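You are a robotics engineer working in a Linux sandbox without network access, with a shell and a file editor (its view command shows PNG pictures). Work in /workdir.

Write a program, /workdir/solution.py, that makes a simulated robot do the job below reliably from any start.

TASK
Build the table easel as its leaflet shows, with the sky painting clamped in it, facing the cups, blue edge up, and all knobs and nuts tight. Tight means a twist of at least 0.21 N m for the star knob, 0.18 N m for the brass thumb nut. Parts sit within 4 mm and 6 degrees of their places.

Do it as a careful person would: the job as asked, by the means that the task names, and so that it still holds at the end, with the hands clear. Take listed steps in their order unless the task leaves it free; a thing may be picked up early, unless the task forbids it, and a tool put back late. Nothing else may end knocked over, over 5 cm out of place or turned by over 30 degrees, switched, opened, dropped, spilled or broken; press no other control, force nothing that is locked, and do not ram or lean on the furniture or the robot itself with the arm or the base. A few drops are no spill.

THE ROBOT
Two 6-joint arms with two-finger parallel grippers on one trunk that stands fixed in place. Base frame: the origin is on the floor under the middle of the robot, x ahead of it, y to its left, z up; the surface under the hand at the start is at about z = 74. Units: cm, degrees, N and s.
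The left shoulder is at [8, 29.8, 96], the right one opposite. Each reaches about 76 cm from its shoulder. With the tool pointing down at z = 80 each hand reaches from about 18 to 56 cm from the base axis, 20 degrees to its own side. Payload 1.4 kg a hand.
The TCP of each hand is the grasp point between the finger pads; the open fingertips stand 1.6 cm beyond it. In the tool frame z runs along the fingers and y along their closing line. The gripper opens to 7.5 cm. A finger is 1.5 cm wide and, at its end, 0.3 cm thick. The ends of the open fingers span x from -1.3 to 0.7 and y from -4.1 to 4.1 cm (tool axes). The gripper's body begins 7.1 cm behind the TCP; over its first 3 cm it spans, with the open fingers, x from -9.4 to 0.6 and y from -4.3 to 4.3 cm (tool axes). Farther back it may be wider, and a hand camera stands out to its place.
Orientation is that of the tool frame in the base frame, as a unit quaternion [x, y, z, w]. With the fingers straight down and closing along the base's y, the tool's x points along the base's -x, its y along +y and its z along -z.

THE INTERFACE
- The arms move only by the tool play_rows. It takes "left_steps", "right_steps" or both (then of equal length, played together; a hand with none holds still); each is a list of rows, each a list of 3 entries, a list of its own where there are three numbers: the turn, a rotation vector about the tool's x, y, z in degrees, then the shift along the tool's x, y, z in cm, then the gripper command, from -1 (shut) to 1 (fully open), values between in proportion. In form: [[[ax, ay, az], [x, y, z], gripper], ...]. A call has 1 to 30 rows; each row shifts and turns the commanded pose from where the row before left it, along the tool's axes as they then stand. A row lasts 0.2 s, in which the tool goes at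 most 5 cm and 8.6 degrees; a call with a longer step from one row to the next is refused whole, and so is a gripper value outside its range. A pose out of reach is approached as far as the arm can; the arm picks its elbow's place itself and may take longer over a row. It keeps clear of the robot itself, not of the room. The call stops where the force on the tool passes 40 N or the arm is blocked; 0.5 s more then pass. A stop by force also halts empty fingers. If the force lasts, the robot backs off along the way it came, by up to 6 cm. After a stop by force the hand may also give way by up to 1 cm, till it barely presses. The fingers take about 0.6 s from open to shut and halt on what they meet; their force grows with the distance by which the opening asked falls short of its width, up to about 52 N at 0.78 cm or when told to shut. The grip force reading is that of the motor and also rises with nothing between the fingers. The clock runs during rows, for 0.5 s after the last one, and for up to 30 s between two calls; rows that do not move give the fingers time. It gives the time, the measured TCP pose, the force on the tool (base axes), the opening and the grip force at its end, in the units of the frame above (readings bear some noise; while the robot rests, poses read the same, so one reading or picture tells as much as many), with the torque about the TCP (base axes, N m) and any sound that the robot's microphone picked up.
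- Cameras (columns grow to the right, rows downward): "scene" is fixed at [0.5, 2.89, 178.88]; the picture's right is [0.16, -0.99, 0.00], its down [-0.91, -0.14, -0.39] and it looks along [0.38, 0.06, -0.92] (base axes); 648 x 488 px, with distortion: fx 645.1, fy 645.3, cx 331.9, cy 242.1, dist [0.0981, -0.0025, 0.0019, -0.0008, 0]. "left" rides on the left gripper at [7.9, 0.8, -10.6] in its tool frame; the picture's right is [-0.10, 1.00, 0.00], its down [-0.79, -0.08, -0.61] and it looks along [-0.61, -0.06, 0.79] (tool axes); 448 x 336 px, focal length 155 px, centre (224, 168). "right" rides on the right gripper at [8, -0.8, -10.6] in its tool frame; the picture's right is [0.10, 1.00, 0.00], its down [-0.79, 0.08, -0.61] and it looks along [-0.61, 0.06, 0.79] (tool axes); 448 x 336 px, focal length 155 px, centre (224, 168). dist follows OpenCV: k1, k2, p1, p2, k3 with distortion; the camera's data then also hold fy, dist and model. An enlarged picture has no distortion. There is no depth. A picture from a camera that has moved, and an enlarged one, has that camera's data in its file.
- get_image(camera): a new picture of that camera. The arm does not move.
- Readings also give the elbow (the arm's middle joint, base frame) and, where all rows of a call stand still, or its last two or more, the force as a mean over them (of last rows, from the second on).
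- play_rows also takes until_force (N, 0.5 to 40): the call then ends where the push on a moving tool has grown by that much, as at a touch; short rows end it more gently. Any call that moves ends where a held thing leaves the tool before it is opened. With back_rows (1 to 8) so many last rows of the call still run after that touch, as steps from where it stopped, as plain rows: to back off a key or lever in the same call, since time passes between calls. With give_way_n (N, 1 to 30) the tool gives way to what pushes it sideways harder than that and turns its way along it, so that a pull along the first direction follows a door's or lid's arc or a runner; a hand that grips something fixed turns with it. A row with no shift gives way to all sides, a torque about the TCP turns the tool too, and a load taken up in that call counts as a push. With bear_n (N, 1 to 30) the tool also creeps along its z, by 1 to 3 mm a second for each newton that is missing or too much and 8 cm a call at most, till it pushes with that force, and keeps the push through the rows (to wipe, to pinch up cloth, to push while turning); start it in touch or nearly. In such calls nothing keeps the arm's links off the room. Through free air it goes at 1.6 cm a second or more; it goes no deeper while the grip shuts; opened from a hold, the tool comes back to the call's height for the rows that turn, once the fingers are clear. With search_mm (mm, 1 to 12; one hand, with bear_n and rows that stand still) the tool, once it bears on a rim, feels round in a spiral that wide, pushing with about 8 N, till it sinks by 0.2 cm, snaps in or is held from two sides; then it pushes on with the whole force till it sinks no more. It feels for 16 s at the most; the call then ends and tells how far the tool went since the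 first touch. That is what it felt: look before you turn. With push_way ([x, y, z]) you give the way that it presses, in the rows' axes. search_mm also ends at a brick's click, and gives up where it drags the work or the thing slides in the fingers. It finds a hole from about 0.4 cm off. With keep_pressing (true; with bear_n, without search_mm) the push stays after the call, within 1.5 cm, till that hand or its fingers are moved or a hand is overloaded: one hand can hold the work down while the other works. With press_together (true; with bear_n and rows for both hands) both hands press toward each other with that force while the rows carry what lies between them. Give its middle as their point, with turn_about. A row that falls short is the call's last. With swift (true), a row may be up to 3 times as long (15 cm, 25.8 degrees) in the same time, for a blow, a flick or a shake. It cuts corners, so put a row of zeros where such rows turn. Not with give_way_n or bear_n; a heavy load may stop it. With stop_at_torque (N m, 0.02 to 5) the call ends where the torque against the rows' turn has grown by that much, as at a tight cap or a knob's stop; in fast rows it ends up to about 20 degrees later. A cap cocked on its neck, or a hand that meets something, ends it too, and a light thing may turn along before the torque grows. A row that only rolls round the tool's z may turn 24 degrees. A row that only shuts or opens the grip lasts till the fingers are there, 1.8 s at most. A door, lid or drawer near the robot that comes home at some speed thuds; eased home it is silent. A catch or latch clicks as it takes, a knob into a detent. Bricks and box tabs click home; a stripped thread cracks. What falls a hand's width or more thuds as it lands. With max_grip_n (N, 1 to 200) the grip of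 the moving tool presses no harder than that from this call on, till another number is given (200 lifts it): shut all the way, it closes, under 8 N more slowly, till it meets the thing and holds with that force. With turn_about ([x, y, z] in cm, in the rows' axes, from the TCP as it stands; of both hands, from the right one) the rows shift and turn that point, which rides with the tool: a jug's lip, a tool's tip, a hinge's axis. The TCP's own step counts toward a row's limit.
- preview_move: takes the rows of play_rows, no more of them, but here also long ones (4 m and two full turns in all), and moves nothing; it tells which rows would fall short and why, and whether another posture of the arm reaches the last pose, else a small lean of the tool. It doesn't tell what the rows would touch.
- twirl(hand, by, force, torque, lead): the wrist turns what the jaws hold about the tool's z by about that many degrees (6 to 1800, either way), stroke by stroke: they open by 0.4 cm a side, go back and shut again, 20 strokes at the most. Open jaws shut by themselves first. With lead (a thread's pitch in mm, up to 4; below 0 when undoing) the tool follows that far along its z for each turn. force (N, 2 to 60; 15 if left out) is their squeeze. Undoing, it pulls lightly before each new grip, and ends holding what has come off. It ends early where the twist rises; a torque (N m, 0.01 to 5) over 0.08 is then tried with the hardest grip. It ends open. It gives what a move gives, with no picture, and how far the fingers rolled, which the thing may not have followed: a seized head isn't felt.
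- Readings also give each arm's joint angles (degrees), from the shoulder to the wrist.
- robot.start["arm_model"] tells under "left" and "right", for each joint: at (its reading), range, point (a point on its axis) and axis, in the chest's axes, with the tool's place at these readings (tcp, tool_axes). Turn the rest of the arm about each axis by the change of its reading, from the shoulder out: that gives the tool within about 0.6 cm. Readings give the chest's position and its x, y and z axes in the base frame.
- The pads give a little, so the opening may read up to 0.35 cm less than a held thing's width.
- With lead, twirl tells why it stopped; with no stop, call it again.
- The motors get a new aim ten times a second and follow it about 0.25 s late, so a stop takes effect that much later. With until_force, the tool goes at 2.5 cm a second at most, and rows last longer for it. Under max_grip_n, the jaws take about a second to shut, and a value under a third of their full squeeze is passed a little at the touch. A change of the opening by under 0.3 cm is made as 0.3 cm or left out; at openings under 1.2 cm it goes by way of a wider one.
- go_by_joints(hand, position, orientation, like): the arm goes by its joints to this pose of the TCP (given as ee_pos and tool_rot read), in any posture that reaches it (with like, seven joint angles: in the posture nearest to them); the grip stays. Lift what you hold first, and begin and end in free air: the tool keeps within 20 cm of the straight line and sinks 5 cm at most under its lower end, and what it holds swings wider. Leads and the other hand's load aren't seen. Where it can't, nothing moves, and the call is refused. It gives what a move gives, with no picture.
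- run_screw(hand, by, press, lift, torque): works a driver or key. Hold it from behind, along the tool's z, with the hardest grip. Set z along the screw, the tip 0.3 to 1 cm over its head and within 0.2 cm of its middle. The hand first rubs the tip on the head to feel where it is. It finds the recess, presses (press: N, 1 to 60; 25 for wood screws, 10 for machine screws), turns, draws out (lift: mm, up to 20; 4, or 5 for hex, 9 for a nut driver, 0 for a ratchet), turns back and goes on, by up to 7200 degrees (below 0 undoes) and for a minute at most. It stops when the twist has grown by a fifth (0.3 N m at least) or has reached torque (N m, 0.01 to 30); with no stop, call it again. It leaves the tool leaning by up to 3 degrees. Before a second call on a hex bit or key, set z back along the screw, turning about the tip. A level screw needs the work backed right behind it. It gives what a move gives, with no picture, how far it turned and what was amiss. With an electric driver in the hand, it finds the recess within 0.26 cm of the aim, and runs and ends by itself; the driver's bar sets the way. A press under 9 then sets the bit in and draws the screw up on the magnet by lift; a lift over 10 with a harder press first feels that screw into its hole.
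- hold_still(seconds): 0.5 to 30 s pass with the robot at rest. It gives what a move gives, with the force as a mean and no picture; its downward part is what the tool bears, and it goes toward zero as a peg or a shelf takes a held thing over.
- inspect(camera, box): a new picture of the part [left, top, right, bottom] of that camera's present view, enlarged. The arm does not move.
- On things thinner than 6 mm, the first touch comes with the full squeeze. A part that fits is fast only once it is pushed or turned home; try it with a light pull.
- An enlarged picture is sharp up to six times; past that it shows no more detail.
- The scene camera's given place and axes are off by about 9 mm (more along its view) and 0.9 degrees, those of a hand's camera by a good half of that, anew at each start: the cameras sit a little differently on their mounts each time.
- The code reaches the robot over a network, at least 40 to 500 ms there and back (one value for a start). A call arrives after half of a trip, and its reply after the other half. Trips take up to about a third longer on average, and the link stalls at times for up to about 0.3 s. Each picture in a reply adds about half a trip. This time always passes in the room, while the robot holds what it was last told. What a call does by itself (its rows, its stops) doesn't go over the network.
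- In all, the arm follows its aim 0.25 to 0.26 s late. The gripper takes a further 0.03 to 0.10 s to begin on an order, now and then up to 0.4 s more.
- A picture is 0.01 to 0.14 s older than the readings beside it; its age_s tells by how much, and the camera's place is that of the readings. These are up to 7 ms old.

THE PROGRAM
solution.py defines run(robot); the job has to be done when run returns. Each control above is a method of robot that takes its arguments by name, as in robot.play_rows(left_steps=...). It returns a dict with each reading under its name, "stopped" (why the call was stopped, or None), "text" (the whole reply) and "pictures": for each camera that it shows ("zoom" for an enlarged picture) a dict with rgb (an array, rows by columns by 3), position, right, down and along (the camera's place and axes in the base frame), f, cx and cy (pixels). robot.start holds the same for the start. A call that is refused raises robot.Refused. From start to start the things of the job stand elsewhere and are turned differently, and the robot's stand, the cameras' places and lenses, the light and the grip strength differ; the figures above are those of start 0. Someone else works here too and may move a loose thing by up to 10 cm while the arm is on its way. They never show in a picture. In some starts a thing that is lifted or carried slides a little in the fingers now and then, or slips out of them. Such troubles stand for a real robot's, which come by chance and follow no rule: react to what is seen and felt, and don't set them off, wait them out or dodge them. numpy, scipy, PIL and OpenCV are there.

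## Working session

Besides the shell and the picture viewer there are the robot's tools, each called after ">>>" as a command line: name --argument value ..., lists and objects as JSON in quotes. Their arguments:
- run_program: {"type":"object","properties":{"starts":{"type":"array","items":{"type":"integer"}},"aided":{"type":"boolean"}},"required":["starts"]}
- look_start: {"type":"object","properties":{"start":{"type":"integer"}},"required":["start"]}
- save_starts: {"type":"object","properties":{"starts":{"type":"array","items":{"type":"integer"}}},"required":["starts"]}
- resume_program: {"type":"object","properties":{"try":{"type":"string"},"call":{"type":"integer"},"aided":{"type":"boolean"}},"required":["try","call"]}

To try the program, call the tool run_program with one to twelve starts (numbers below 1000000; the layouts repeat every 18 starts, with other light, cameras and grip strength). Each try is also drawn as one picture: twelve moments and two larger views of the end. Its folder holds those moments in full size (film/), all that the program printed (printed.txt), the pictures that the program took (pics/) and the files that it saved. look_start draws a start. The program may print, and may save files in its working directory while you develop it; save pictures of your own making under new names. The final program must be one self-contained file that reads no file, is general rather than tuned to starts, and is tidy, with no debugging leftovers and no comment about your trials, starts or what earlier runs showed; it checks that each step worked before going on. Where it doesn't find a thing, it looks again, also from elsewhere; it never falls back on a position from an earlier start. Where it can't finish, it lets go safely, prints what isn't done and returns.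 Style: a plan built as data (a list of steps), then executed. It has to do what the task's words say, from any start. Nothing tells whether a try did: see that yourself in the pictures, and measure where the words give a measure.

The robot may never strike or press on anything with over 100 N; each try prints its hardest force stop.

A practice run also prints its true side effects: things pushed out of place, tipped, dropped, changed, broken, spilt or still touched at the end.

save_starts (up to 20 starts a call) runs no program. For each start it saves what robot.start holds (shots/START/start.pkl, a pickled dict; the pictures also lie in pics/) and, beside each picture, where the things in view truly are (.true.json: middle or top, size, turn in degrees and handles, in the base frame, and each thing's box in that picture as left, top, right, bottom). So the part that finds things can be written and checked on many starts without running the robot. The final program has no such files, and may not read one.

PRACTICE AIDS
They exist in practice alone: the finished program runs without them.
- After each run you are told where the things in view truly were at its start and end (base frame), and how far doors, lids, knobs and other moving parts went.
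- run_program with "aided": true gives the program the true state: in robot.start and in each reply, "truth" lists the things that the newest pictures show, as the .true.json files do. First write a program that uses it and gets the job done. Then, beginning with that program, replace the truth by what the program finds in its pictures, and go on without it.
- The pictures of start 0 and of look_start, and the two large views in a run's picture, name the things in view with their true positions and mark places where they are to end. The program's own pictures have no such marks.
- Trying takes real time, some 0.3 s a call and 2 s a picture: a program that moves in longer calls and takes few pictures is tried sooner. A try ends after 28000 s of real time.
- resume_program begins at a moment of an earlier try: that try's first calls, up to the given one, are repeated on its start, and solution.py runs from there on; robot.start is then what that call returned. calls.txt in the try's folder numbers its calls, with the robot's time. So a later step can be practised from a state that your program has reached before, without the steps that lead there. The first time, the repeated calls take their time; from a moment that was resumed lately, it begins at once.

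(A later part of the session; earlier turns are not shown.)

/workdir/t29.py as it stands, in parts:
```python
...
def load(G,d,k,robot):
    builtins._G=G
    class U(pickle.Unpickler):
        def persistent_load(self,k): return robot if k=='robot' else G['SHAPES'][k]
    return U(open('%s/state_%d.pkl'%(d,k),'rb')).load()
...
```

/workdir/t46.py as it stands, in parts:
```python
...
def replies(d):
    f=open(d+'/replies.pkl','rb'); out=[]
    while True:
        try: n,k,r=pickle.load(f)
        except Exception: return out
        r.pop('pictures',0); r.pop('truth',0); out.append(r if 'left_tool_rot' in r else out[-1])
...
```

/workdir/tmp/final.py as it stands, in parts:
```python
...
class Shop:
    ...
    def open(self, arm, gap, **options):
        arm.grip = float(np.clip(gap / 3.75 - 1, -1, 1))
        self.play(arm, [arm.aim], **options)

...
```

```bash
cd /workdir && grep -n "turned\|tight\|TROUBLE\|stroke" runs/050_start242/log.txt | cut -c1-260 | sed -n 1,50p; sed -n 345,360p runs/050_start242/calls.txt | cut -c1-260; cat src/h_shop.py | sed -n 1,270p
```

```text
161: 161 #64 TROUBLE mount the knob is not where it was 
214: 246 #121 STEP 3 tighten left knob cpu 83 real 409
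215: 246 #121 stroke left [0.1 0.  1.8] [  0. 180.   0.] 525.0 355.0
227: 267 #132 turned 170 170 out 0.73 dragged 0.1 None [ 0.23  0.01 -0.03] [-0.6  0.6  0.1] [42.45 16.76 74.  ] [  0.    0.  -84.9]
234: 279 #138 turned 339 169 out 0.68 dragged 0.3 None [0.13 0.17 0.02] [-0.6  0.7 -0.2] [42.52 16.81 74.  ] [  0.    0.  -85.2]
243: 296 #146 turned 508 169 out 0.63 dragged 0.3 None [0.11 0.19 0.01] [-0.4  0.6 -0.1] [42.59 16.86 74.  ] [  0.    0.  -85.5]
250: 308 #152 turned 678 169 out 0.57 dragged 0.0 None [0.01 0.07 0.03] [-0.5  0.6  0.3] [42.61 16.87 74.  ] [  0.    0.  -85.5]
256: 318 #157 turned 848 170 out 0.52 dragged 0.2 None [ 0.21  0.25 -0.05] [-0.   0.8  0.3] [42.57 16.99 74.  ] [  0.    0.  -85.7]
263: 330 #163 turned 1017 170 out 0.46 dragged 0.1 None [0.18 0.3  0.  ] [0.2 0.8 0.3] [42.56 17.1  74.  ] [  0.    0.  -85.8]
271: 345 #170 turned 1186 169 out 0.42 dragged 0.2 None [ 0.09  0.13 -0.05] [-0.4  0.4 -0.1] [42.65 17.07 74.  ] [  0.    0.  -86.1]
278: 356 #176 turned 1355 169 out 0.39 dragged 0.1 None [0.05 0.23 0.08] [-0.3  0.7  0.4] [42.6  17.13 74.  ] [  0.    0.  -86.1]
286: 372 #183 turned 1525 169 out 0.34 dragged 0.0 None [-0.    0.14 -0.02] [-0.2  0.6  0.3] [42.6  17.13 74.  ] [  0.    0.  -86.2]
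292: 381 #188 turned 1694 170 out 0.26 dragged 0.9 None [0.13 0.23 0.04] [ 0.   0.5 -0.6] [42.72 17.25 74.  ] [  0.    0.  -87.1]
300: 401 #195 turned 1863 169 out 0.18 dragged 0.0 None [ 0.07  0.04 -0.08] [-0.3  0.6  0.4] [42.76 17.27 74.  ] [  0.    0.  -87.1]
307: 415 #201 turned 2032 169 out 0.10 dragged -0.1 None [ 0.02 -0.1  -0.13] [-0.5  0.6  0.4] [42.74 17.29 74.  ] [  0.   0. -87.]
316: 435 #209 turned 2191 159 out 0.06 dragged 0.3 stopped in row 5 (left hand): the torque grew by the amount asked; the [ 0.15 -0.   -0.06] [-0.5  0.5 -0.4] [42.65 17.36 74.  ] [  0.    0.  -87.3]
323: 443 #215 turned 2191 0 out 0.06 dragged 0.2 stopped in row 4 (left hand): the torque grew by the amount asked; the [-0.08 -0.03 -0.02] [ 0.1  0.1 -0.2] [42.59 17.39 74.  ] [  0.    0.  -87.5]
324: 443 #215 tight left knob []
369: 506 #260 STEP 5 tighten right knob cpu 96 real 708
370: 506 #260 stroke left [0.1 0.  1.8] [  0. 180.   0.] 500.0 330.0
385: 534 #274 turned 169 169 out 0.71 dragged -0.0 None [0.12 0.01 0.21] [-0.3 -0.3  0.4] [42.49 17.31 74.  ] [  0.    0.  -87.6]
392: 547 #280 turned 338 169 out 0.63 dragged -0.2 None [0.14 0.1  0.19] [-0.3 -0.3  0.8] [42.55 17.27 74.  ] [  0.    0.  -87.5]
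401: 564 #288 turned 507 169 out 0.57 dragged -0.1 None [0.25 0.26 0.3 ] [-0.2 -0.2  0.3] [42.55 17.28 74.  ] [  0.    0.  -87.4]
408: 577 #294 turned 676 169 out 0.50 dragged -0.3 None [0.1  0.29 0.27] [-0.4 -0.2  0.6] [42.58 17.27 74.  ] [  0.    0.  -87.1]
415: 589 #300 turned 845 169 out 0.44 dragged 0.1 None [0.09 0.23 0.34] [-0.5 -0.3  0.1] [42.55 17.25 74.  ] [  0.    0.  -87.2]
423: 603 #307 turned 1015 169 out 0.38 dragged -0.1 None [0.23 0.21 0.31] [-0.1 -0.1  0.8] [42.59 17.25 74.  ] [  0.    0.  -87.1]
431: 618 #314 turned 1184 169 out 0.33 dragged -0.2 None [0.08 0.13 0.17] [-0.2 -0.2  0.3] [42.61 17.22 74.  ] [  0.    0.  -86.9]
439: 633 #321 turned 1353 169 out 0.26 dragged 0.0 None [0.28 0.24 0.25] [-0.6  0.4  0.4] [42.62 17.19 74.  ] [  0.    0.  -86.9]
448: 650 #329 turned 1523 170 out 0.21 dragged -0.2 None [0.11 0.25 0.22] [-0.2  0.   0.3] [42.65 17.13 74.  ] [  0.    0.  -86.8]
455: 661 #335 turned 1692 169 out 0.15 dragged -0.4 None [0.05 0.32 0.12] [-0.4  0.1  0.6] [42.74 17.02 74.  ] [  0.    0.  -86.4]
463: 678 #342 turned 1861 169 out 0.10 dragged 0.0 None [0.22 0.02 0.1 ] [-0.3 -0.1  0.4] [42.74 17.03 74.  ] [  0.    0.  -86.4]
472: 698 #350 turned 2030 169 out 0.06 dragged -0.0 None [0.17 0.09 0.06] [-0.4 -0.   0.6] [42.77 17.04 74.  ] [  0.    0.  -86.4]
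482: 720 #357 TROUBLE tighten the base is not where it was 
485: 723 #360 TROUBLE tighten the left arm was held up on its way 
508: 778 #387 stroke left [0.1 0.  1.8] [  0. 180.   0.] 500.0 330.0
514: 786 #391 TROUBLE tighten the base is not where it was 
572: 975 #442 TROUBLE tighten the base is nowhere to be seen 
573: 975 #442 stroke left [0.1 0.  1.8] [  0. 180.   0.] 500.0 330.0
579: 982 #446 TROUBLE tighten the base is not where it was 
634:1158 #497 TROUBLE tighten the base is nowhere to be seen 
635:1158 #497 stroke left [0.1 0.  1.8] [  0. 180.   0.] 500.0 330.0
641:1166 #501 TROUBLE tighten the base is not where it was 
694:1320 #552 TROUBLE tighten the base is nowhere to be seen 
345 685.0 s play_rows
346 691.6 s play_rows
347 693.6 s play_rows
348 694.5 s play_rows
349 697.5 s play_rows
350 697.6 s inspect
351 700.6 s play_rows
352 702.5 s play_rows
353 712.0 s play_rows
354 714.7 s play_rows
355 716.6 s play_rows
356 719.6 s play_rows
357 719.6 s inspect
358 720.7 s get_image
359 720.8 s get_image
360 722.9 s play_rows


# ---------------------------------------------------------------- the robot and what it knows

class Trouble(Exception):
    """A step did not go as it should."""


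class Lost(Trouble):
    """A thing is not where it should be."""

    def __init__(self, body):
        super().__init__("the %s is not where it was" % body.kind)
        self.body = body


TREMOR = np.array([0.45, 0.45, 0.55, 0.7, 0.7, 0.7])
LYING = play((0, 0, 1), (1, 1, 0))
IN_HAND = play((0.6, 1.5, 0.6), (0.15, 0.06, 0.15))


def read_pose(reply, side):
    return pose(Rotation.from_quat(reply[side + "_tool_rot"]).as_matrix(), reply[side + "_ee_pos"])


def row(A, B, grip):
    step = untwist(inv(A) @ B)
    return [np.degrees(step[:3]).round(4).tolist(), step[3:].round(4).tolist(), grip]


def pooled(shares):
    """The support of some bodies taken together; where they are out of sight, nothing speaks against them."""
    each = np.array(list(shares.values()))
    return (each[:, 0] @ each[:, 1] + 4) / (each[:, 1].sum() + 4)


def is_small(part):
    return np.ptp(part.shape.corners, axis=0).max() < 6


def reach_of(body, margin=0.6):
    """The corners of a box round the body."""
    lo, hi = body.bounds()
    return box_corners(lo - margin, hi + margin)


def paced(poses, cm, degrees):
    """Rows' poses along a finely given way, with a gentle start and end."""
    lengths = np.cumsum([0] + [max(far / cm, angle / degrees, 1e-6) for far, angle in map(gap_between, poses, poses[1:])])
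    n = math.ceil(lengths[-1] + 2) if lengths[-1] > 1 else 1
    speeds = np.minimum(np.minimum(np.arange(n) + 1, n - np.arange(n)) / 3, 1)
    marks = np.interp(np.cumsum(speeds) / speeds.sum() * lengths[-1], lengths, np.arange(len(poses)))
    return [blend(poses[k], poses[k + 1], m - k) for m in marks for k in [min(int(m), len(poses) - 2)]]


class Shop:
    """Moves the arms, takes pictures and keeps the model of the table in step with them."""

    def __init__(self, robot):
        start = robot.start
        self.robot, self.rng, self.doubt = robot, np.random.default_rng(0), Doubt()
        self.things, self.fixtures, self.taken_from = [], [Body("robot", STAND, np.eye(4))], {}
        self.lenses, self.scene = start["pictures"], Body("camera", None, np.eye(4))
        self.arms = [Arm(side, inv(read_pose(start, side)) @ picture_pose(self.lenses[side])) for side in SIDE]
        self.distrust()
        self.read(start)
        for arm in self.arms:
            arm.aim = arm.reading

    def distrust(self):
        """Forget what has been learnt about the errors of the arms and cameras."""
        self.scene.local, self.fixtures[0].local = picture_pose(self.lenses["scene"]), np.eye(4)
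        self.doubt.reset(self.scene, play(0.7, 0.8))
        self.doubt.reset(self.fixtures[0], play((0, 0, 0.3), (0.4, 0.2, 0.1)))
        for arm in self.arms:
            arm.camera.local, arm.errors[:] = arm.mount, 0
            self.doubt.reset(arm, np.eye(ERRORS))
            self.doubt.reset(arm.camera, play(0.35, 0.4))

    def read(self, reply):
        for arm in self.arms:
            far, angle = gap_between(arm.reading, read_pose(reply, arm.side))
            arm.reading, arm.gap = read_pose(reply, arm.side), reply[arm.side + "_finger_gap"]
            self.doubt.fade(arm, math.exp(-far / 25 - angle / 50 - (0.06 if far > 0.03 else 0)))
            arm.update()
        self.reply = reply
        return reply

    def other(self, arm):
        return self.arms[1 - self.arms.index(arm)]

    def obstacles(self, arm, but=()):
        things = [thing for thing in self.things if arm.load not in thing.chain() and thing not in but]
        return things + self.fixtures + self.other(arm).bodies()

    # -- moving

    def play(self, arm, aims, **options):
        """Play rows through these commanded poses; tells why they stopped, if they did."""
        longest = np.array([4.9, 8.4]) * (3 if options.get("swift") else 1)
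        aims = [blend(A, B, (k + 1) / n) for A, B in zip([arm.aim] + aims, aims)
                for n in [1 + int(max(gap_between(A, B) / longest))] for k in range(n)]
        for k in range(0, len(aims), 30):
            some = aims[k:k + 30]
            rows = [row(A, B, arm.grip) for A, B in zip([arm.aim] + some, some)]
            reply = self.read(self.robot.play_rows(**{arm.side + "_steps": rows}, **options))
            short = reply["stopped"] or "out of reach" in reply["text"]
            arm.aim = arm.reading if short else some[-1]
            note("play", arm.side, len(rows), options, reply)
            if arm.load and arm.grip == -1 and arm.gap < arm.grasp.width - 0.8:
                part, arm.load = arm.load, None
                raise Lost(self.fallen(part))
            if short:
                return reply["stopped"]
        return None

    def fallen(self, part):
        """A part has left the fingers or its seat: till it is found, it is taken to be back in its place or on the table below."""
        part.attach(None)
        back = np.linalg.norm((part.local - self.taken_from[part])[:2, 3]) < 2.5
        part.local = self.taken_from[part] if back else shift(z=TABLE - part.bounds()[0][2]) @ part.local
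        self.doubt.reset(part, LYING)
        return part

    def reading_for(self, arm, T):
        q = arm.joints_for(T)
        if slack(q) < -0.5:
            raise Trouble("a pose is out of the %s arm's reach" % arm.side)
        return forward(arm.side, q)

    def glide(self, arm, T, cm=1.0, degrees=4.0, **options):
        """Move the tool straight to T."""
        way = [arm.aim] + line_of(arm.aim, self.reading_for(arm, T), 50, 50)
        return self.play(arm, paced(way, cm, degrees), **options)

    def shaken(self, arm, aims, sizes):
        """The aims with a tremor of the joints laid over them, which undoes their friction."""
        return [forward(arm.side, inverse(arm.side, aim) + (-1) ** k * size * TREMOR) for k, (aim, size) in enumerate(zip(aims, sizes))]

    def settle(self, arm, T, cm=1.0, close=0.07, lag=2.0):
        """Move the tool straight to T through free air, and make up for what it falls short, unless that is over the lag."""
        start = arm.aim
        for k, trust in enumerate((1.0, 0.7, 0.6, 0.5, 0.5, 0.5)):
            goal = self.reading_for(arm, T)
            aims = paced([arm.aim, goal], cm, 4.0) + self.shaken(arm, [goal] * 9, np.linspace(1, 0, 9))
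            if self.play(arm, aims) or gap_between(arm.aim, arm.reading)[0] > lag:
                self.play(arm, paced([arm.aim, start], cm, 4.0))
                raise Trouble("the %s hand was stopped" % arm.side)
            arm.aim = blend(arm.aim, arm.reading, trust)
            far, angle = gap_between(arm.tool.T, T)
            if far < close and angle < 6 * close or k >= 2 and far < 0.5:
                return
        raise Trouble("the %s hand falls short" % arm.side)

    def way_to(self, arm, T):
        goal = inverse(arm.side, self.reading_for(arm, T))
        return next(filter(None, (find_way(arm, goal, self.obstacles(arm), self.rng, margin) for margin in (1.8, 1.1))), None)

    def travel(self, arm, T, way=None):
        """Bring the tool to T round all that is in the way."""
        way = way or self.way_to(arm, T)
        if way is None:
            raise Trouble("there is no free way for the %s arm" % arm.side)
        arm.aim, arm.watching, arm.travelled, aims = arm.reading, False, True, []
        for a, b in zip(way, way[1:]):
            poses = [forward(arm.side, q) for q in [a] + between(a, b, 1.5)]
            aims += paced(poses, *((3.5, 7.5) if arm.load is None else (2.5, 6.0)))
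        if self.play(arm, aims) or gap_between(arm.reading, aims[-1])[0] > 3:
            raise Trouble("the %s arm was held up on its way" % arm.side)

    def open(self, arm, gap, **options):
        arm.grip = float(np.clip(gap / 3.75 - 1, -1, 1))
        self.play(arm, [arm.aim], **options)

    # -- looking

    def shoot(self, arm=None, around=None):
        """A picture of an arm's camera or of the scene camera; an enlarged one of the points around, if given."""
        name, camera = (arm.side, arm.camera) if arm else ("scene", self.scene)
        if around is None:
            return View(self.robot.get_image(camera=name)["pictures"][name], camera)
        lens = self.lenses[name]
        size = np.array(lens["rgb"].shape[1::-1])
        Q = apply(inv(camera.T), around)
        U = np.clip(Q[:, :2] / np.maximum(Q[:, 2:], 1) * lens["f"] + (lens["cx"], lens["cy"]), 0, size)
        half = size / 2 * np.clip(((np.ptp(U, axis=0) + 16) / size).max(), 0.22, 1)
        middle = np.clip((U.min(0) + U.max(0)) / 2, half, size - half)
        box = np.r_[middle - half, middle + half].round().astype(int).tolist()
        return View(self.robot.inspect(camera=name, box=box)["pictures"]["zoom"], camera)

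    def screens(self):
        return self.things + self.fixtures[:1] + [body for arm in self.arms for body in arm.bodies()]

    def supports(self, views, bodies, across=False):
        """For each body, the share of its visible edge that the views confirm, and how many points that is."""
        screens, shares = self.screens(), {}
        for body in bodies:
            each = np.array([view.support(body, screens, across) for view in views])
            shares[body] = (each[:, 0] @ each[:, 1] / max(1, each[:, 1].sum()), int(each[:, 1].sum()))
        return shares

    def study(self, views, marks):
        """Bring the model into line with what these pictures show of the marks. Returns the supports of those in view."""
        arms = [arm for arm in self.arms if any(view.camera is arm.camera for view in views)]
        screens = self.screens()
        targets = [mark for mark in marks if any(len(view.visible(mark, screens)[0]) >= 8 for view in views)]
        for attempt in range(2):
            nodes = {node for body in targets + [view.camera for view in views] for node in body.chain()}
            bodies = [key for key in self.doubt.spans if key in nodes]
            free, gain = self.doubt.freedom(bodies, [arm for arm in self.arms if arm in arms or arm.tool in nodes])
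            before = {body: body.local for body in free}
            a, spread = fit(views, targets, free, screens, rng=self.rng)
            if attempt == 0:
                shares = self.supports(views, targets)
            for body, local in before.items():
                body.local = local
            good = [body for body in targets if shares[body][0] > 0.4]
            if len(good) == len(targets) or attempt == 1:
                self.doubt.accept(gain, a, spread)
            if len(good) in (0, len(targets)):
                break
            targets = good
        for view in views:
            view.charts = {}
        note("study", views, shares, self)
        return shares

    def confirmed(self, views, body, across=False):
        """The support of a body with all that it bears; across: that of the edges across it where this is less, as when it has slid."""
        family = [thing for thing in self.things if body in thing.chain()]
        return min(pooled(self.supports(views, family, way)) for way in {False, across})

    def seek(self, views, body, doubt, across=False, marks=None, least=0.55):
        """Search more widely for a body that the views don't confirm, and keep what is found if they confirm that better."""
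        before, mark = self.confirmed(views, body, across), self.doubt.mark()
        if before < least:
            self.doubt.widen(body, doubt)
            self.study(views, marks or [body])
            if self.confirmed(views, body, across) < before + (0.03 if marks else 0.15):
                self.doubt.rewind(mark)
            note("seek", body.kind, before, self.confirmed(views, body, across))

    def look(self, arm, around=None, needed=None, whole=True, afar=None):
        """Study the hand's view, and the parts of it and of a second camera's that show the points around and afar.

        The needed thing and the load are sought more widely where they don't show. Returns the pictures."""
        for thing in self.things:
            if thing.parent is None:
                self.doubt.widen(thing, LYING * (0.1, 0.03, 0.03))
        self.doubt.widen(self.scene, play(0.02, 0.03))
        carried, arm.travelled = arm.load is not None and arm.travelled, False
        if carried:
            self.doubt.widen(arm.load, IN_HAND)
        views = [self.shoot(arm)] if whole else []
        second = self.other(arm) if self.other(arm).watching else None
        views += [self.shoot(camera, P) for camera, P in ((arm, around), (second, afar)) if P is not None]
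        marks = self.things + arm.fingers * (arm.load is None)
        shares = self.study(views, marks)
        if needed and afar is None and not any(needed in body.chain() for body in shares):
            views.append(self.shoot(None, reach_of(needed, 6)))
            self.study(views, marks)
        if needed:
            self.seek(views, needed, LYING * (5, 1.2, 1.2), marks=marks)
        if arm.load:
            self.seek(views, arm.load, 4 * IN_HAND, carried)
            arm.grasp = arm.grasp.but_at(inv(arm.load.local))
        if needed and self.confirmed(views, needed) < 0.45:
            raise Lost(needed)
        return views
```

```bash
cd /workdir && sed -n 456,486p runs/050_start242/log.txt | cut -c1-330; python - <<'E'
import pickle
R=pickle.load(open('runs/050_start242/replies.pkl','rb'))
print(type(R), len(R))
try:
    for k in range(350,358):
        r=R[k] if not isinstance(R,dict) else R[k]
        t=r['text'] if isinstance(r,dict) else r
        print(k, str(t)[:900].replace('\n',' | '))
except Exception as e: print(e)
E
sed -n 1,60p src/j_grasp.py
```

```text
 664 #336   play l 10  [47.46  6.79 81.7 ] F [2.1, -0.2, 0.3] M [0.0, 0.0, 0.05] gap 4.35 
 666 #337   play l 1 {'max_grip_n': 200} [47.49  6.77 81.7 ] F [2.4, -1.6, 0.1] M [0.18, 0.28, -0.02] gap 3.07 
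 672 #338   play l 30 {'swift': False, 'stop_at_torque': 0.27} [47.02  6.42 81.49] F [2.2, -4.4, 5.2] M [-0.13, -0.42, 0.09] gap 3.07 
 674 #339   play l 7 {'swift': False, 'stop_at_torque': 0.27} [46.93  6.55 81.57] F [-2.5, -1.7, 5.2] M [-0.19, -0.35, 0.08] gap 3.07 
 675 #340   play l 1  [47.03  6.68 81.48] F [-0.2, -0.5, 1.4] M [0.03, 0.03, -0.03] gap 4.35 
 678 #341   play l 12 {'swift': True} [47.34  6.59 81.52] F [-2.0, 0.7, -1.5] M [-0.05, 0.03, -0.07] gap 4.35 
 678 #342   study 131 base 0.93/262 beam 0.91/224 upright 0.75/12 nut 0.83/77 knob 0.75/115 robot 0.95/82 robot 0.99/81
 678 #342 turned 1861 169 out 0.10 dragged 0.0 None [0.22 0.02 0.1 ] [-0.3 -0.1  0.4] [42.74 17.03 74.  ] [  0.    0.  -86.4]
 681 #343   play l 10  [47.55  6.67 81.77] F [-3.5, 1.7, 0.9] M [0.01, 0.0, 0.01] gap 4.35 
 684 #344   play l 10  [47.53  6.72 81.57] F [0.5, -0.3, 0.1] M [0.05, 0.01, 0.03] gap 4.35 
 685 #345   play l 1 {'max_grip_n': 200} [47.49  6.75 81.57] F [4.5, -2.6, 2.7] M [0.17, 0.16, -0.02] gap 2.99 
 692 #346   play l 30 {'swift': False, 'stop_at_torque': 0.27} [47.05  6.42 81.39] F [3.0, -6.6, 5.6] M [0.22, -0.33, 0.08] gap 2.99 
 694 #347   play l 7 {'swift': False, 'stop_at_torque': 0.27} [46.91  6.49 81.44] F [3.0, -3.3, 6.4] M [-0.3, -0.34, 0.09] gap 2.99 
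 694 #348   play l 1  [46.79  6.64 81.41] F [-4.3, 1.5, 4.2] M [-0.02, -0.07, 0.0] gap 4.38 
 698 #349   play l 12 {'swift': True} [47.32  6.68 81.49] F [-3.2, 1.0, -0.3] M [0.0, -0.03, -0.04] gap 4.38 
 698 #350   study 132 base 0.91/257 beam 0.92/226 upright 0.50/10 nut 0.77/77 knob 0.71/114 robot 0.95/82 robot 0.95/81
 698 #350 turned 2030 169 out 0.06 dragged -0.0 None [0.17 0.09 0.06] [-0.4 -0.   0.6] [42.77 17.04 74.  ] [  0.    0.  -86.4]
 701 #351   play l 10  [47.53  6.75 81.62] F [-0.3, -0.2, 0.6] M [0.0, -0.02, -0.01] gap 4.38 
 702 #352   play l 1 {'max_grip_n': 200} [47.5   6.77 81.5 ] F [0.3, 0.2, -0.2] M [-0.02, 0.0, 0.0] gap 3.07 
 712 #353   play l 30 {'swift': False, 'stop_at_torque': 0.27} [47.03  6.46 81.31] F [3.5, -5.3, 6.0] M [-0.05, -0.37, 0.31] gap 3.07 
 715 #354   play l 7 {'swift': False, 'stop_at_torque': 0.27} [46.94  6.66 81.38] F [0.9, -5.8, 6.7] M [0.17, -0.38, 0.43] gap 3.07 
 717 #355   play l 1  [46.89  6.61 81.43] F [0.0, 0.9, 0.3] M [0.03, 0.0, 0.01] gap 4.35 left hand out of reach, approached as far as the arm can: row 1 (row 1: the arm can't take that pose from this posture; short by 0.0 cm and 3.0 degrees)
 720 #356   play l 12 {'swift': True} [47.18  7.31 81.12] F [5.7, -1.6, 1.7] M [0.13, 0.08, -0.43] gap 4.49 
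 720 #357   study 133 base 0.20/230 beam 0.19/242 nut 0.64/78 knob 0.45/115 robot 0.99/73 robot 1.00/79
 720 #357   study 134 base 0.16/270 beam 0.29/164 knob 0.00/0 nut 0.65/78 knob 0.62/114 robot 0.99/75 robot 1.00/76
 720 #357 seek base 0.2611683848797251 0.2611683848797251
 720 #357 TROUBLE tighten the base is not where it was 
 720 #359   study 135 base 0.11/270 beam 0.15/124 ledge 0.56/79 clamp 0.12/115 upright 0.89/65 upright 0.94/97 painting 0.87/87 knob 0.11/19 nut 0.82/40 knob 0.54/61
 723 #360   play l 29  [49.44 13.54 83.62] F [3.3, -0.2, -0.7] M [0.0, 0.02, -0.01] gap 4.29 stopped in row 4 (left hand): the held thing left the tool; the commanded pose is now the measured one
 723 #360 TROUBLE tighten the left arm was held up on its way 
 729 #361   play l 27  [  4.65  61.76 108.52] F [-1.1, 3.2, 2.9] M [0.04, -0.05, 0.02] gap 4.29 
<class 'tuple'> 3
tuple index out of range


# ---------------------------------------------------------------- choosing how to hold a part

class Grasp:
    """The tool in a part's axes, the part's width between the pads, the opening to come with, and a cost."""

    def __init__(self, pose, width, opening, cost):
        self.pose, self.width, self.opening, self.cost = pose, width, opening, cost

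    def but_at(self, pose):
        return Grasp(pose, self.width, self.opening, self.cost)


def pinch(point, pitch, level, depth=0.7):
    """The tool with the point between its pads, depth beyond the TCP, raised or lowered till the fingers reach the level."""
    G = tool_at(point, 0, pitch) @ shift(-0.1, 0, -depth)
    return shift(z=level - apply(G, FINGERS[1].corners)[:, 2].min()) @ G


def across(width, opening, places, level, pitches, extra=0):
    """Grasps across a part that lies along x, from both of its ends' sides; the first place and pitch are the best."""
    return [Grasp(turn(Z, yaw) @ pinch((x, 0, 0), pitch, level), width, opening,
                  extra + abs(x - places[0]) / 4 + abs(pitch - pitches[0]) / 30)
            for yaw in (0, 180) for x in places for pitch in pitches]


def about(width, opening, level, pitches, extra=0):
    """Grasps of a round part; the first pitch is the best."""
    return [Grasp(pinch((0, 0, 0), pitch, level), width, opening, extra + abs(pitch - pitches[0]) / 20) for pitch in pitches]


def moved(T, grasps):
    return [held.but_at(T @ held.pose) for held in grasps]


def turns(step):
    return np.array([turn(Z, angle) for angle in range(0, 360, step)])


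ROUND, TWO_WAYS, ONE_WAY = turns(15), turns(180), turns(360)
LAID = turn(X, 90) @ turn(Z, 90)
BY_SOCKET = [Grasp(shift(x=k * 8.97) @ turn(Z, 90) @ pinch((0.02, 0, 0), pitch, BEAM - 0.8 - pitch / 60, 1.4), 6.07, 7.5, 3 - pitch / 5)
             for k in (-1, 1) for pitch in (-10, -14, -18, -24)]
Handling = collections.namedtuple("Handling", "turns squeeze grasps")
HANDLING = {
    "base": Handling(ONE_WAY, 200, moved(shift(0, STUD_Y, BOARD), across(4, 5.6, (0,), 0.6, (0, 15, -15, 30)))),
    "beam": Handling(TWO_WAYS, 200, across(4, 5.0, (0,), 1.4, (0, 15, 30, -15))[:4] + BY_SOCKET),
    "knob": Handling(ROUND, 200, about(3.05, 4.4, 0.25, (0, 15, 30, 45, -15))),
    "upright": Handling(TWO_WAYS, 200, [Grasp(LAID @ pinch((z, 0, 0), pitch, -0.55), 1.8, 2.6, abs(z - 9) / 3 + abs(pitch + 20) / 15)
                                       for z in (9, 11, 13) for pitch in (-30, -20, -12, 0)]),
    "peg": Handling(ROUND, 200, about(1.4, 2.8, 3.05, (-30, -42, -20, -10, 0, 15, 30, 45))
                    + moved(LAID @ shift(x=3.9), across(1.4, 2.8, (0,), -0.5, (46, 35, 20), 4))
                    + moved(LAID @ shift(x=3.9) @ turn(Z, 180), about(1.4, 2.8, -0.5, (0, -20), 5.5))
                    + moved(LAID @ shift(x=1.5), about(0.78, 2.4, -0.5, (35, 46), 9))
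                    + moved(LAID @ shift(x=2.43) @ turn(Z, 90), across(4.85, 6.2, (0,), -0.5, (35, 46, 15), 9))),
    "ledge": Handling(ONE_WAY, 200, across(5.6, 6.8, (-8.9,), 0.2, (47, 43, 51)) + across(5.6, 6.8, (0, -4), 0.3, (0, 20, -20))),
    "painting": Handling(ONE_WAY, 200, across(1.8, 3.4, (0, -4), 11.2, (20, 32, 45)) + across(1.8, 3.4, (-7.5,), 11.0, (45, 60, 75), 2)),
    "clamp": Handling(ONE_WAY, 200, across(5.8, 7.0, (0, -3, -5.5, 3), 0.3, (15, 0, 30, 45))),
    "rail": Handling(TWO_WAYS, 200, across(2.4, 3.8, (0, -2.5, 2.5, -5, 5), 0.2, (15, 0, 30, 45))[:20]),
```

```bash
cd /workdir && sed -n 60,182p src/j_grasp.py; cat src/c_parts.py; sed -n 258,300p src/l_build.py
```

```text
    "rail": Handling(TWO_WAYS, 200, across(2.4, 3.8, (0, -2.5, 2.5, -5, 5), 0.2, (15, 0, 30, 45))[:20]),
    "nut": Handling(ROUND, 200, about(2.6, 4.0, 0.3, (25, 35, 45, 12, 0, -15))),
    "cup": Handling(ROUND, 25, about(4.2, 5.8, 1.6, (30, 42, 50, 15, 0, -15, -30))),
}
NUDGE, YIELDING = 0.9, ("beam", "upright", "ledge", "clamp", "rail", "knob", "nut", "cup")
LIFT = np.array([shift(z=height) for height in (4.5, 2, 0)])


def over(part, height):
    """The offset from which a hand comes down on a part: at a slant, close to the robot's stand."""
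    return shift(0.3 * height * (part.bounds()[0][0] < FRONT + 1.5), 0, height)


def overhang(part):
    """How far a part has to slide out from under the stand before it can be lifted."""
    return max(0.0, FRONT + 0.6 - part.bounds()[0][0])


class Option(collections.namedtuple("Option", "cost arm grasp pose")):
    """A part at a pose, held by an arm with a grasp."""

    def room(self, obstacles):
        qs = [self.arm.joints_for(lift @ self.pose @ self.grasp.pose, 1) for lift in LIFT[::2]]
        return self.arm.room(qs, self.grasp.opening, obstacles, floor=0, own=False)


def strain(arm, tools):
    """How hard runs of tool poses (along the last axis but two) are on the arm; infinite where it can't do them."""
    q = inverse(arm.side, tools)
    lens = (tools @ arm.camera.local[:, 3])[..., :3]
    barred = (STAND.distance(lens.reshape(-1, 3)).reshape(lens.shape[:-1]) < 1.5) | (lens[..., 2] < TABLE + 1.2)
    least = np.where(barred, -1, slack(q)).min(-1)
    beneath = ((lens[..., 0] < FRONT + 2.5) & (lens[..., 2] < 82)).any(-1)
    return np.where(least < 0, np.inf, np.maximum(0, 30 - least) ** 2 / 120 + np.abs(q[..., -1, 4:]) @ (1 / 90, 1 / 200) + 8 * beneath)


def ease(arm, held, kind, poses, offsets):
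    """The cost of this grasp for each of the part's poses and each of its like turns, obstacles aside."""
    tools = offsets @ (poses[..., None, :, :] @ HANDLING[kind].turns @ held.pose)[..., None, :, :]
    lowest = tools[..., 2, :] @ np.array([(x, y, z, 1) for x, _, z in TIPS for y in both(held.opening / 2)]).T
    return np.where(lowest.min((-1, -2)) < TABLE - 0.1, np.inf, strain(arm, tools))


def only_nudges(arm, qs, gap, obstacles):
    """Whether the fingertips go free, so that their sloping backs at most edge a loose part aside."""
    firm = [body for body in obstacles if body.parent or body.kind not in YIELDING]
    tips = np.vstack([cloud[cloud[:, 2] > 0.8] + (0, way * gap / 2, 0) for way, cloud in FINGER_CLOUDS.items()])
    tips = np.vstack([apply(arm.tool_of(links(arm.side, q)), tips) for q in qs])
    return clearance(tips, obstacles, floor=0) > 0.15 and arm.room(qs, gap, firm, floor=TABLE - 0.6) > 0


def screened(eye, point, obstacles):
    """Whether a part hides what lies round the point from the eye."""
    point = point + 1.2 * unit(eye - point)
    near = [body for body in obstacles if body.kind in HANDLING and np.linalg.norm(body.T[:3, 3] - point) < 25]
    return any(body.shape.hides(apply(inv(body.T), eye), apply(inv(body.T), [point]), -0.3)[0] for body in near)


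def best_turn(arm, held, kind, T, offsets, obstacles):
    """The best of the like turns of a part at T for this grasp, with the hand going through the offsets."""
    best, costs = Option(math.inf, arm, held, None), ease(arm, held, kind, T, offsets)
    for k in np.argsort(costs):
        if costs[k] >= best.cost:
            break
        qs = [arm.joints_for(offset @ T @ HANDLING[kind].turns[k] @ held.pose, 1) for offset in offsets]
        if slack(np.array(qs)).min() < 2:
            continue
        room = arm.room(qs[-1:], held.opening, obstacles, floor=TABLE - 0.6)
        if room > -NUDGE:
            room = min(room, arm.room(qs[:-1], held.opening, obstacles, floor=TABLE - 0.6))
        cost = costs[k] + 4 * max(0, 0.7 - room)
        if room < 1:
            cost += 22 * max(0, 1 - arm.room(qs[::len(qs) - 1], held.opening, [], floor=0)) ** 2
        if cost < best.cost and HANDLING[kind].turns is ROUND:
            eye = (offsets[-2] @ T @ ROUND[k] @ held.pose @ arm.camera.local)[:3, 3]
            cost += 6 * screened(eye, apply(T, (0, 0, SHAPES[kind].corners[:, 2].max())), obstacles)
        if cost < best.cost and (room > 0 or room > -NUDGE and only_nudges(arm, qs, held.opening, obstacles)):
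            best = Option(cost, arm, held, T @ HANDLING[kind].turns[k])
    return best


def options(arms, kind, T, offsets, obstacles, skew=0):
    """For each arm and grasp that can serve, the best way to hold a part at T; skew: once it is turned so about the grasp."""
    found = (best_turn(arm, held, kind, T @ turn(Z, skew, held.pose[:3, 3]), offsets, obstacles) for arm in arms
             for held in HANDLING[kind].grasps + [arm.grasp] * (arm.load is not None and arm.load.kind == kind))
    return {(option.arm, option.grasp): option for option in found if option.pose is not None}


def best_pair(picks, puts):
    """The cost, pick and put of the best grasp that serves at both ends."""
    pairs = [(picks[key].cost + puts[key].cost + key[1].cost, picks[key], puts[key]) for key in picks if key in puts]
    return min(pairs, key=lambda pair: pair[0], default=(math.inf, None, None))


FINGERTIP = Grasp(np.eye(4), 0, 0, 0)
TIPS = np.array([(0.68, 0, 1.55), (-0.35, 0, 1.4)])
TOUCHES = np.array([tool_at((0, 0, 0), yaw, pitch) @ turn(Z, roll) for pitch in (0, 12, 25, 33, 40, 46, 52, 60, 70)
                    for yaw in range(0, 360, 15 if pitch else 360) for roll in range(0, 360, 30 if pitch else 15)])


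def hover(T, normal):
    return shift(*(1.5 * normal)) @ T @ shift(z=-2)


def best_touch(arms, points, normal, moves, obstacles, part=None, dent=0.4):
    """The option for setting shut fingertips on one of these points and going through the moves, denting no part deeper."""
    tips = TIPS @ TOUCHES[:, :3, :3].transpose(0, 2, 1)
    tips = tips[np.arange(len(tips)), (tips @ normal).argmin(1)]
    tools = np.array([shift(*(point - tip)) @ R for point in points for R, tip in zip(TOUCHES, tips)])
    slants = np.degrees(np.arccos(np.clip(-tools[:, :3, 2] @ normal, -1, 1)))
    runs = np.stack([hover(tools, normal)] + [shift(*move) @ tools for move in moves] + [hover(shift(*moves[-1]) @ tools, normal)], 1)
    costs = np.array([strain(arm, runs) + np.where(slants < 66, slants / 15, np.inf) for arm in arms])
    rough = np.vstack([HAND_SHAPE.corners[:8], FINGERS[-1].corners[8:], FINGERS[1].corners[8:]])
    for k in np.flatnonzero(np.isfinite(costs).any(0)):
        if clearance(np.vstack([apply(T, rough) for T in runs[k, 1:-1]]), obstacles) < 0.4:
            costs[:, k] = np.inf
    for i, k in np.argwhere(np.isfinite(costs))[np.argsort(costs[np.isfinite(costs)])][:400]:
        arm = arms[i]
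        qs = np.array([arm.joints_for(T, 1) for T in runs[k]])
        if slack(qs).min() > 1.5 and arm.room(qs, 0, obstacles) > 0.2:
            if part is None or arm.room([arm.joints_for(shift(*(dent * normal)) @ tools[k])], 0, [part]) > 0:
                return Option(costs[i, k], arm, FINGERTIP, tools[k])
    return None


# Each part's origin is the middle of its underside, x runs along it and its front is -y.
BOARD, BEAM, SOCKET = 2.0, 3.6, 3.6
STUD_X, STUD_Y, STUD_TOP = 10.0, 3.75, 7.0
POST_X, POST_TOP, POST_TIP, CROSS_HOLE = 5.0, 23.8, 26.2, 5.2
PEG_SHANK, PEG_LENGTH = 2.6, 4.9
WELL_X, WELL_Y, WELL_DEPTH = 7.0, -4.0, 1.0
LEDGE, LEDGE_Y, CLAMP_Y = 2.2, 1.1, 1.0


def part_shapes():
    base = Shape().block(both(12.5), both(7.25), (0.05, BOARD - 0.03))
    beam = Shape().block(both(12), both(2), (0, BEAM))
    ledge = Shape().bar(both(10.5), [(2.8, 0), (2.8, LEDGE), (-1.8, LEDGE), (-1.8, 3.97), (-2.8, 3.97), (-2.8, 0)])
    ledge.box(both(10.5), both(2.8), (0, LEDGE)).box(both(10.5), (-2.8, -1.8), (0, 3.97))
    clamp = Shape().bar(both(7.5), [(2.9, 0), (2.9, 2.3), (-2.9, 2.3), (-2.9, 0), (-2.25, 0), (-2.25, 0.7), (2.25, 0.7), (2.25, 0)])
    clamp.box(both(7.5), both(2.9), (0.7, 2.3)).box(both(7.5), (-2.9, -2.25), (0, 0.7)).box(both(7.5), (2.25, 2.9), (0, 0.7))
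    rail = Shape().block(both(6.8), both(1.2), (0, 1.2))
    post = Shape().block(both(0.9), both(0.9), (0.23, 22.9)).frame(both(0.6), both(0.6), POST_TOP).frame(both(0.76), both(0.76), 0)
    for taper in (((0.9, 0.23), (0.76, 0)), ((0.9, 22.9), (0.6, POST_TOP))):
        post.solid([(a * w, b * w, z) for a in (-1, 1) for b in (-1, 1) for w, z in taper])
    post.barrel(0, 0, (POST_TOP, POST_TIP - 0.1), 0.3).ring((0, 0, POST_TIP - 0.1), 0.28)
    for k in (-1, 1):
        base.barrel(k * STUD_X, STUD_Y, (BOARD, STUD_TOP - 0.15), 0.39).ring((k * STUD_X, STUD_Y, STUD_TOP - 0.15), 0.37)
        base.ring((k * WELL_X, WELL_Y, BOARD - 0.03), 2.12)
        beam.ring((k * STUD_X, 0, BEAM), 0.5).frame(both(0.93, k * POST_X), both(0.93), BEAM)
        ledge.frame(both(0.93, k * POST_X), both(0.93, LEDGE_Y), LEDGE)
        clamp.frame(both(0.93, k * POST_X), both(0.93, CLAMP_Y), 2.3)
        rail.ring((k * POST_X, 0, 1.2), 0.56)
        post.ring((0, k * 0.9, CROSS_HOLE), 0.41, X, Z)
        for j in (-1, 1):
            post.line((k * 0.9, j * 0.9, 22.9), (k * 0.6, j * 0.6, POST_TOP))
    peg = Shape().barrel(0, 0, (0, 0.25), 0.27, 0.39).barrel(0, 0, (0.25, PEG_SHANK), 0.39).ring((0, 0, 0.01), 0.27)
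    peg.barrel(0, 0, (PEG_SHANK, PEG_LENGTH - 0.05), 0.7).ring((0, 0, PEG_SHANK), 0.7).ring((0, 0, PEG_LENGTH - 0.04), 0.66)
    cup = Shape().barrel(0, 0, (0, 3.3), 2.04, 2.07).ring((0, 0, 3.36), 2.17).ring((0, 0, 0.03), 2.04)
    nut = Shape().barrel(0, 0, (0.6, 1.4), 1.28).barrel(0, 0, (0, 0.6), 0.73)
    nut.ring((0, 0, 0.6), 1.28).ring((0, 0, 1.4), 1.28).ring((0, 0, 1.5), 0.31)
    knob = Shape().barrel(0, 0, (0.48, 1.45), 1.5).barrel(0, 0, (0, 0.48), 0.8)
    knob.ring((0, 0, 0.48), 1.5).ring((0, 0, 1.5), 1.47).ring((0, 0, 1.5), 0.4)
    painting = Shape().block(both(8.97), both(0.89), (0, 12.97))
    return {"base": base, "beam": beam, "knob": knob, "upright": post, "peg": peg, "ledge": ledge,
            "painting": painting, "clamp": clamp, "rail": rail, "nut": nut, "cup": cup}


SHAPES = part_shapes()
HOLDER_FLOOR = 0.8
HOLDER = Shape().box(both(4), both(3.2), (-HOLDER_FLOOR, 0)).box(both(4), both(2), (0, 2.5))
CROSS_RINGS = Shape().ring((0, -0.9, CROSS_HOLE), 0.41, X, Z).ring((0, 0.9, CROSS_HOLE), 0.41, X, Z)
CROSS_RINGS.box(both(0.4), both(0.4), both(0.4, CROSS_HOLE))


def finger_shape(way):
    """One finger in the tool's axes, its pad at y = 0."""
    def piece(*corners):
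        return shape.solid([(x, way * y, z) for x, ys, z in corners for y in ys])

    shape = Shape()
    shape.line(*[(x, way * y, z) for x, y, z in ((0.74, 2.28, -5.0), (0.72, 0.75, -1.29), (0.7, 0.27, 1.46), (0.62, 0.04, 1.55),
                                                 (-0.34, 0, 1.36), (-1.59, 0.01, 0.08), (-4.66, 0.21, -3.3))])
    piece((0.7, (0, 0.28), 1.55), (-0.35, (0, 0.25), 1.4), (0.72, (0, 0.75), -1.3), (-2.85, (0.1, 0.6), -1.3))
    piece((0.72, (0, 0.75), -1.3), (-2.85, (0.1, 0.6), -1.3), (0.74, (0.2, 2.2), -4.6), (-6.2, (0.2, 2.0), -4.6))
    piece((0.75, (0.2, 2.7), -4.6), (-9.5, (0.2, 2.7), -4.6), (0.75, (-0.5, 2.7), -7.1), (-9.5, (-0.5, 2.7), -7.1))
    return shape


def hand_shape():
    hand = Shape().box((-9.4, 0.75), both(4.3), (-9.0, -5.7)).box((-9.4, -6.8), both(1.7), (-11.6, -9.0))
    return hand.cylinder(-HAND[0], 0, (-19.5, -9.0), (3.1, 3.1), 10)


def lens_shape(mount):
    """The hand's camera and its boom, in the tool's axes."""
    cube = apply(mount, list(itertools.product(both(1.3), both(1.3), (-2.8, -0.3))))
    return Shape().solid(cube).solid([apply(mount, (0, 0, -1.6)) * (k, k, 1) + (0, y, z) for k in (0, 1)
                                      for y in both(0.7) for z in both(0.7)])


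FINGERS = {way: finger_shape(way) for way in (-1, 1)}
HAND_SHAPE = hand_shape()
LIMBS = [Shape().cylinder(0, 0, (-14, -2.6), (5, 5), 8).cylinder(0, 0, (-2.6, 4.5), (6.6, 6.6), 12),
         Shape().box(both(3), both(3.2), (0, 20)).box(both(3.8), both(4.2), (18, 30.2)),
         Shape().box((-3.5, 6), both(4.2), (-3.5, 9.5)).box((5, 24.5), both(3), (3, 9)),
         Shape().box((-3, 6), both(3.8), (-3.2, 3.2)).box((3, 10.3), both(3.2), (-10.6, -2)),
         Shape().box(both(3.2), both(3.2), (-3, 3))]
FRONT = 16.25
STAND = Shape().box((-14, FRONT), both(43.3), (79.5, 85.8)).cylinder(-4.4, 0.6, (83, 150), (4.5, 4.5), 8)
STAND.line((FRONT, -43, 79.5), (FRONT, 43, 79.5)).line((8, -43.3, 85.8), (FRONT, -43.3, 85.8), (FRONT, 43.3, 85.8), (8, 43.3, 85.8))
                if cost + RELAY[seat.kind] - 2 < direct:
                    self.shift_part(part, pick, put)
                if pick or later or not self.free_up(part):
                    break
            spared += [option for option in best_pair(self.picks(part, then), puts)[1:] if option]
            ghosts.append(ghost(seat.kind, self.site(seat)))
            used.append(part)

    def fetch(self, seat):
        """Take hold of a part in a way that will serve at the seat; returns the hold that it is to have there."""
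        self.empty_hands(seat.kind)
        for _ in range(8):
            parts = [arm.load for arm in self.arms if arm.load] or self.loose(seat.kind)
            now, puts = self.fixed_things(), {part: self.puts(seat, self.fixed_things([part])) for part in parts}
            pairs = [best_pair(self.picks(part, now), puts[part]) + (part,) for part in parts]
            cost, pick, put, part = min(pairs, key=lambda item: item[0])
            if pick and cost > RELAY[seat.kind] + 5:
                better, *move = self.plan_relay(part, puts[part], now, now)
                if better + RELAY[seat.kind] < cost:
                    self.shift_part(part, *move)
                    continue
            if pick:
                note("choose", seat.kind, round(cost, 1), pick.arm.side, which(pick.grasp))
                self.pick(part, pick)
                return put
            if not any(self.bring_on(part, seat, puts[part]) for part in sorted(parts, key=lambda part: not self.picks(part, now))):
                break
        raise Trouble("no hand can bring the %s to its seat" % seat.kind)

    def bring_on(self, part, seat, puts):
        """Do something for a part that can't go straight from where it is to the seat; tells whether it did."""
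        now = self.fixed_things()
        picks = self.picks(part, now)
        idle = {arm for arm, _ in puts} - {arm for arm, _ in picks}
        for wish, margin in itertools.product((puts, any_hold(idle, part.kind)), MARGINS):
            _, pick, put = self.plan_relay(part, wish, now, now, margin=margin)
            if pick:
                self.shift_part(part, pick, put)
                return True
        return (puts and not picks and self.free_up(part)
                or self.make_way(part, lambda others: best_pair(self.picks(part, others), self.puts(seat, others))[1:], None)
                or not puts and self.make_way(part, lambda others: self.puts(seat, others).values(), None)
                or self.edge_easel(part, seat, picks and puts))
```

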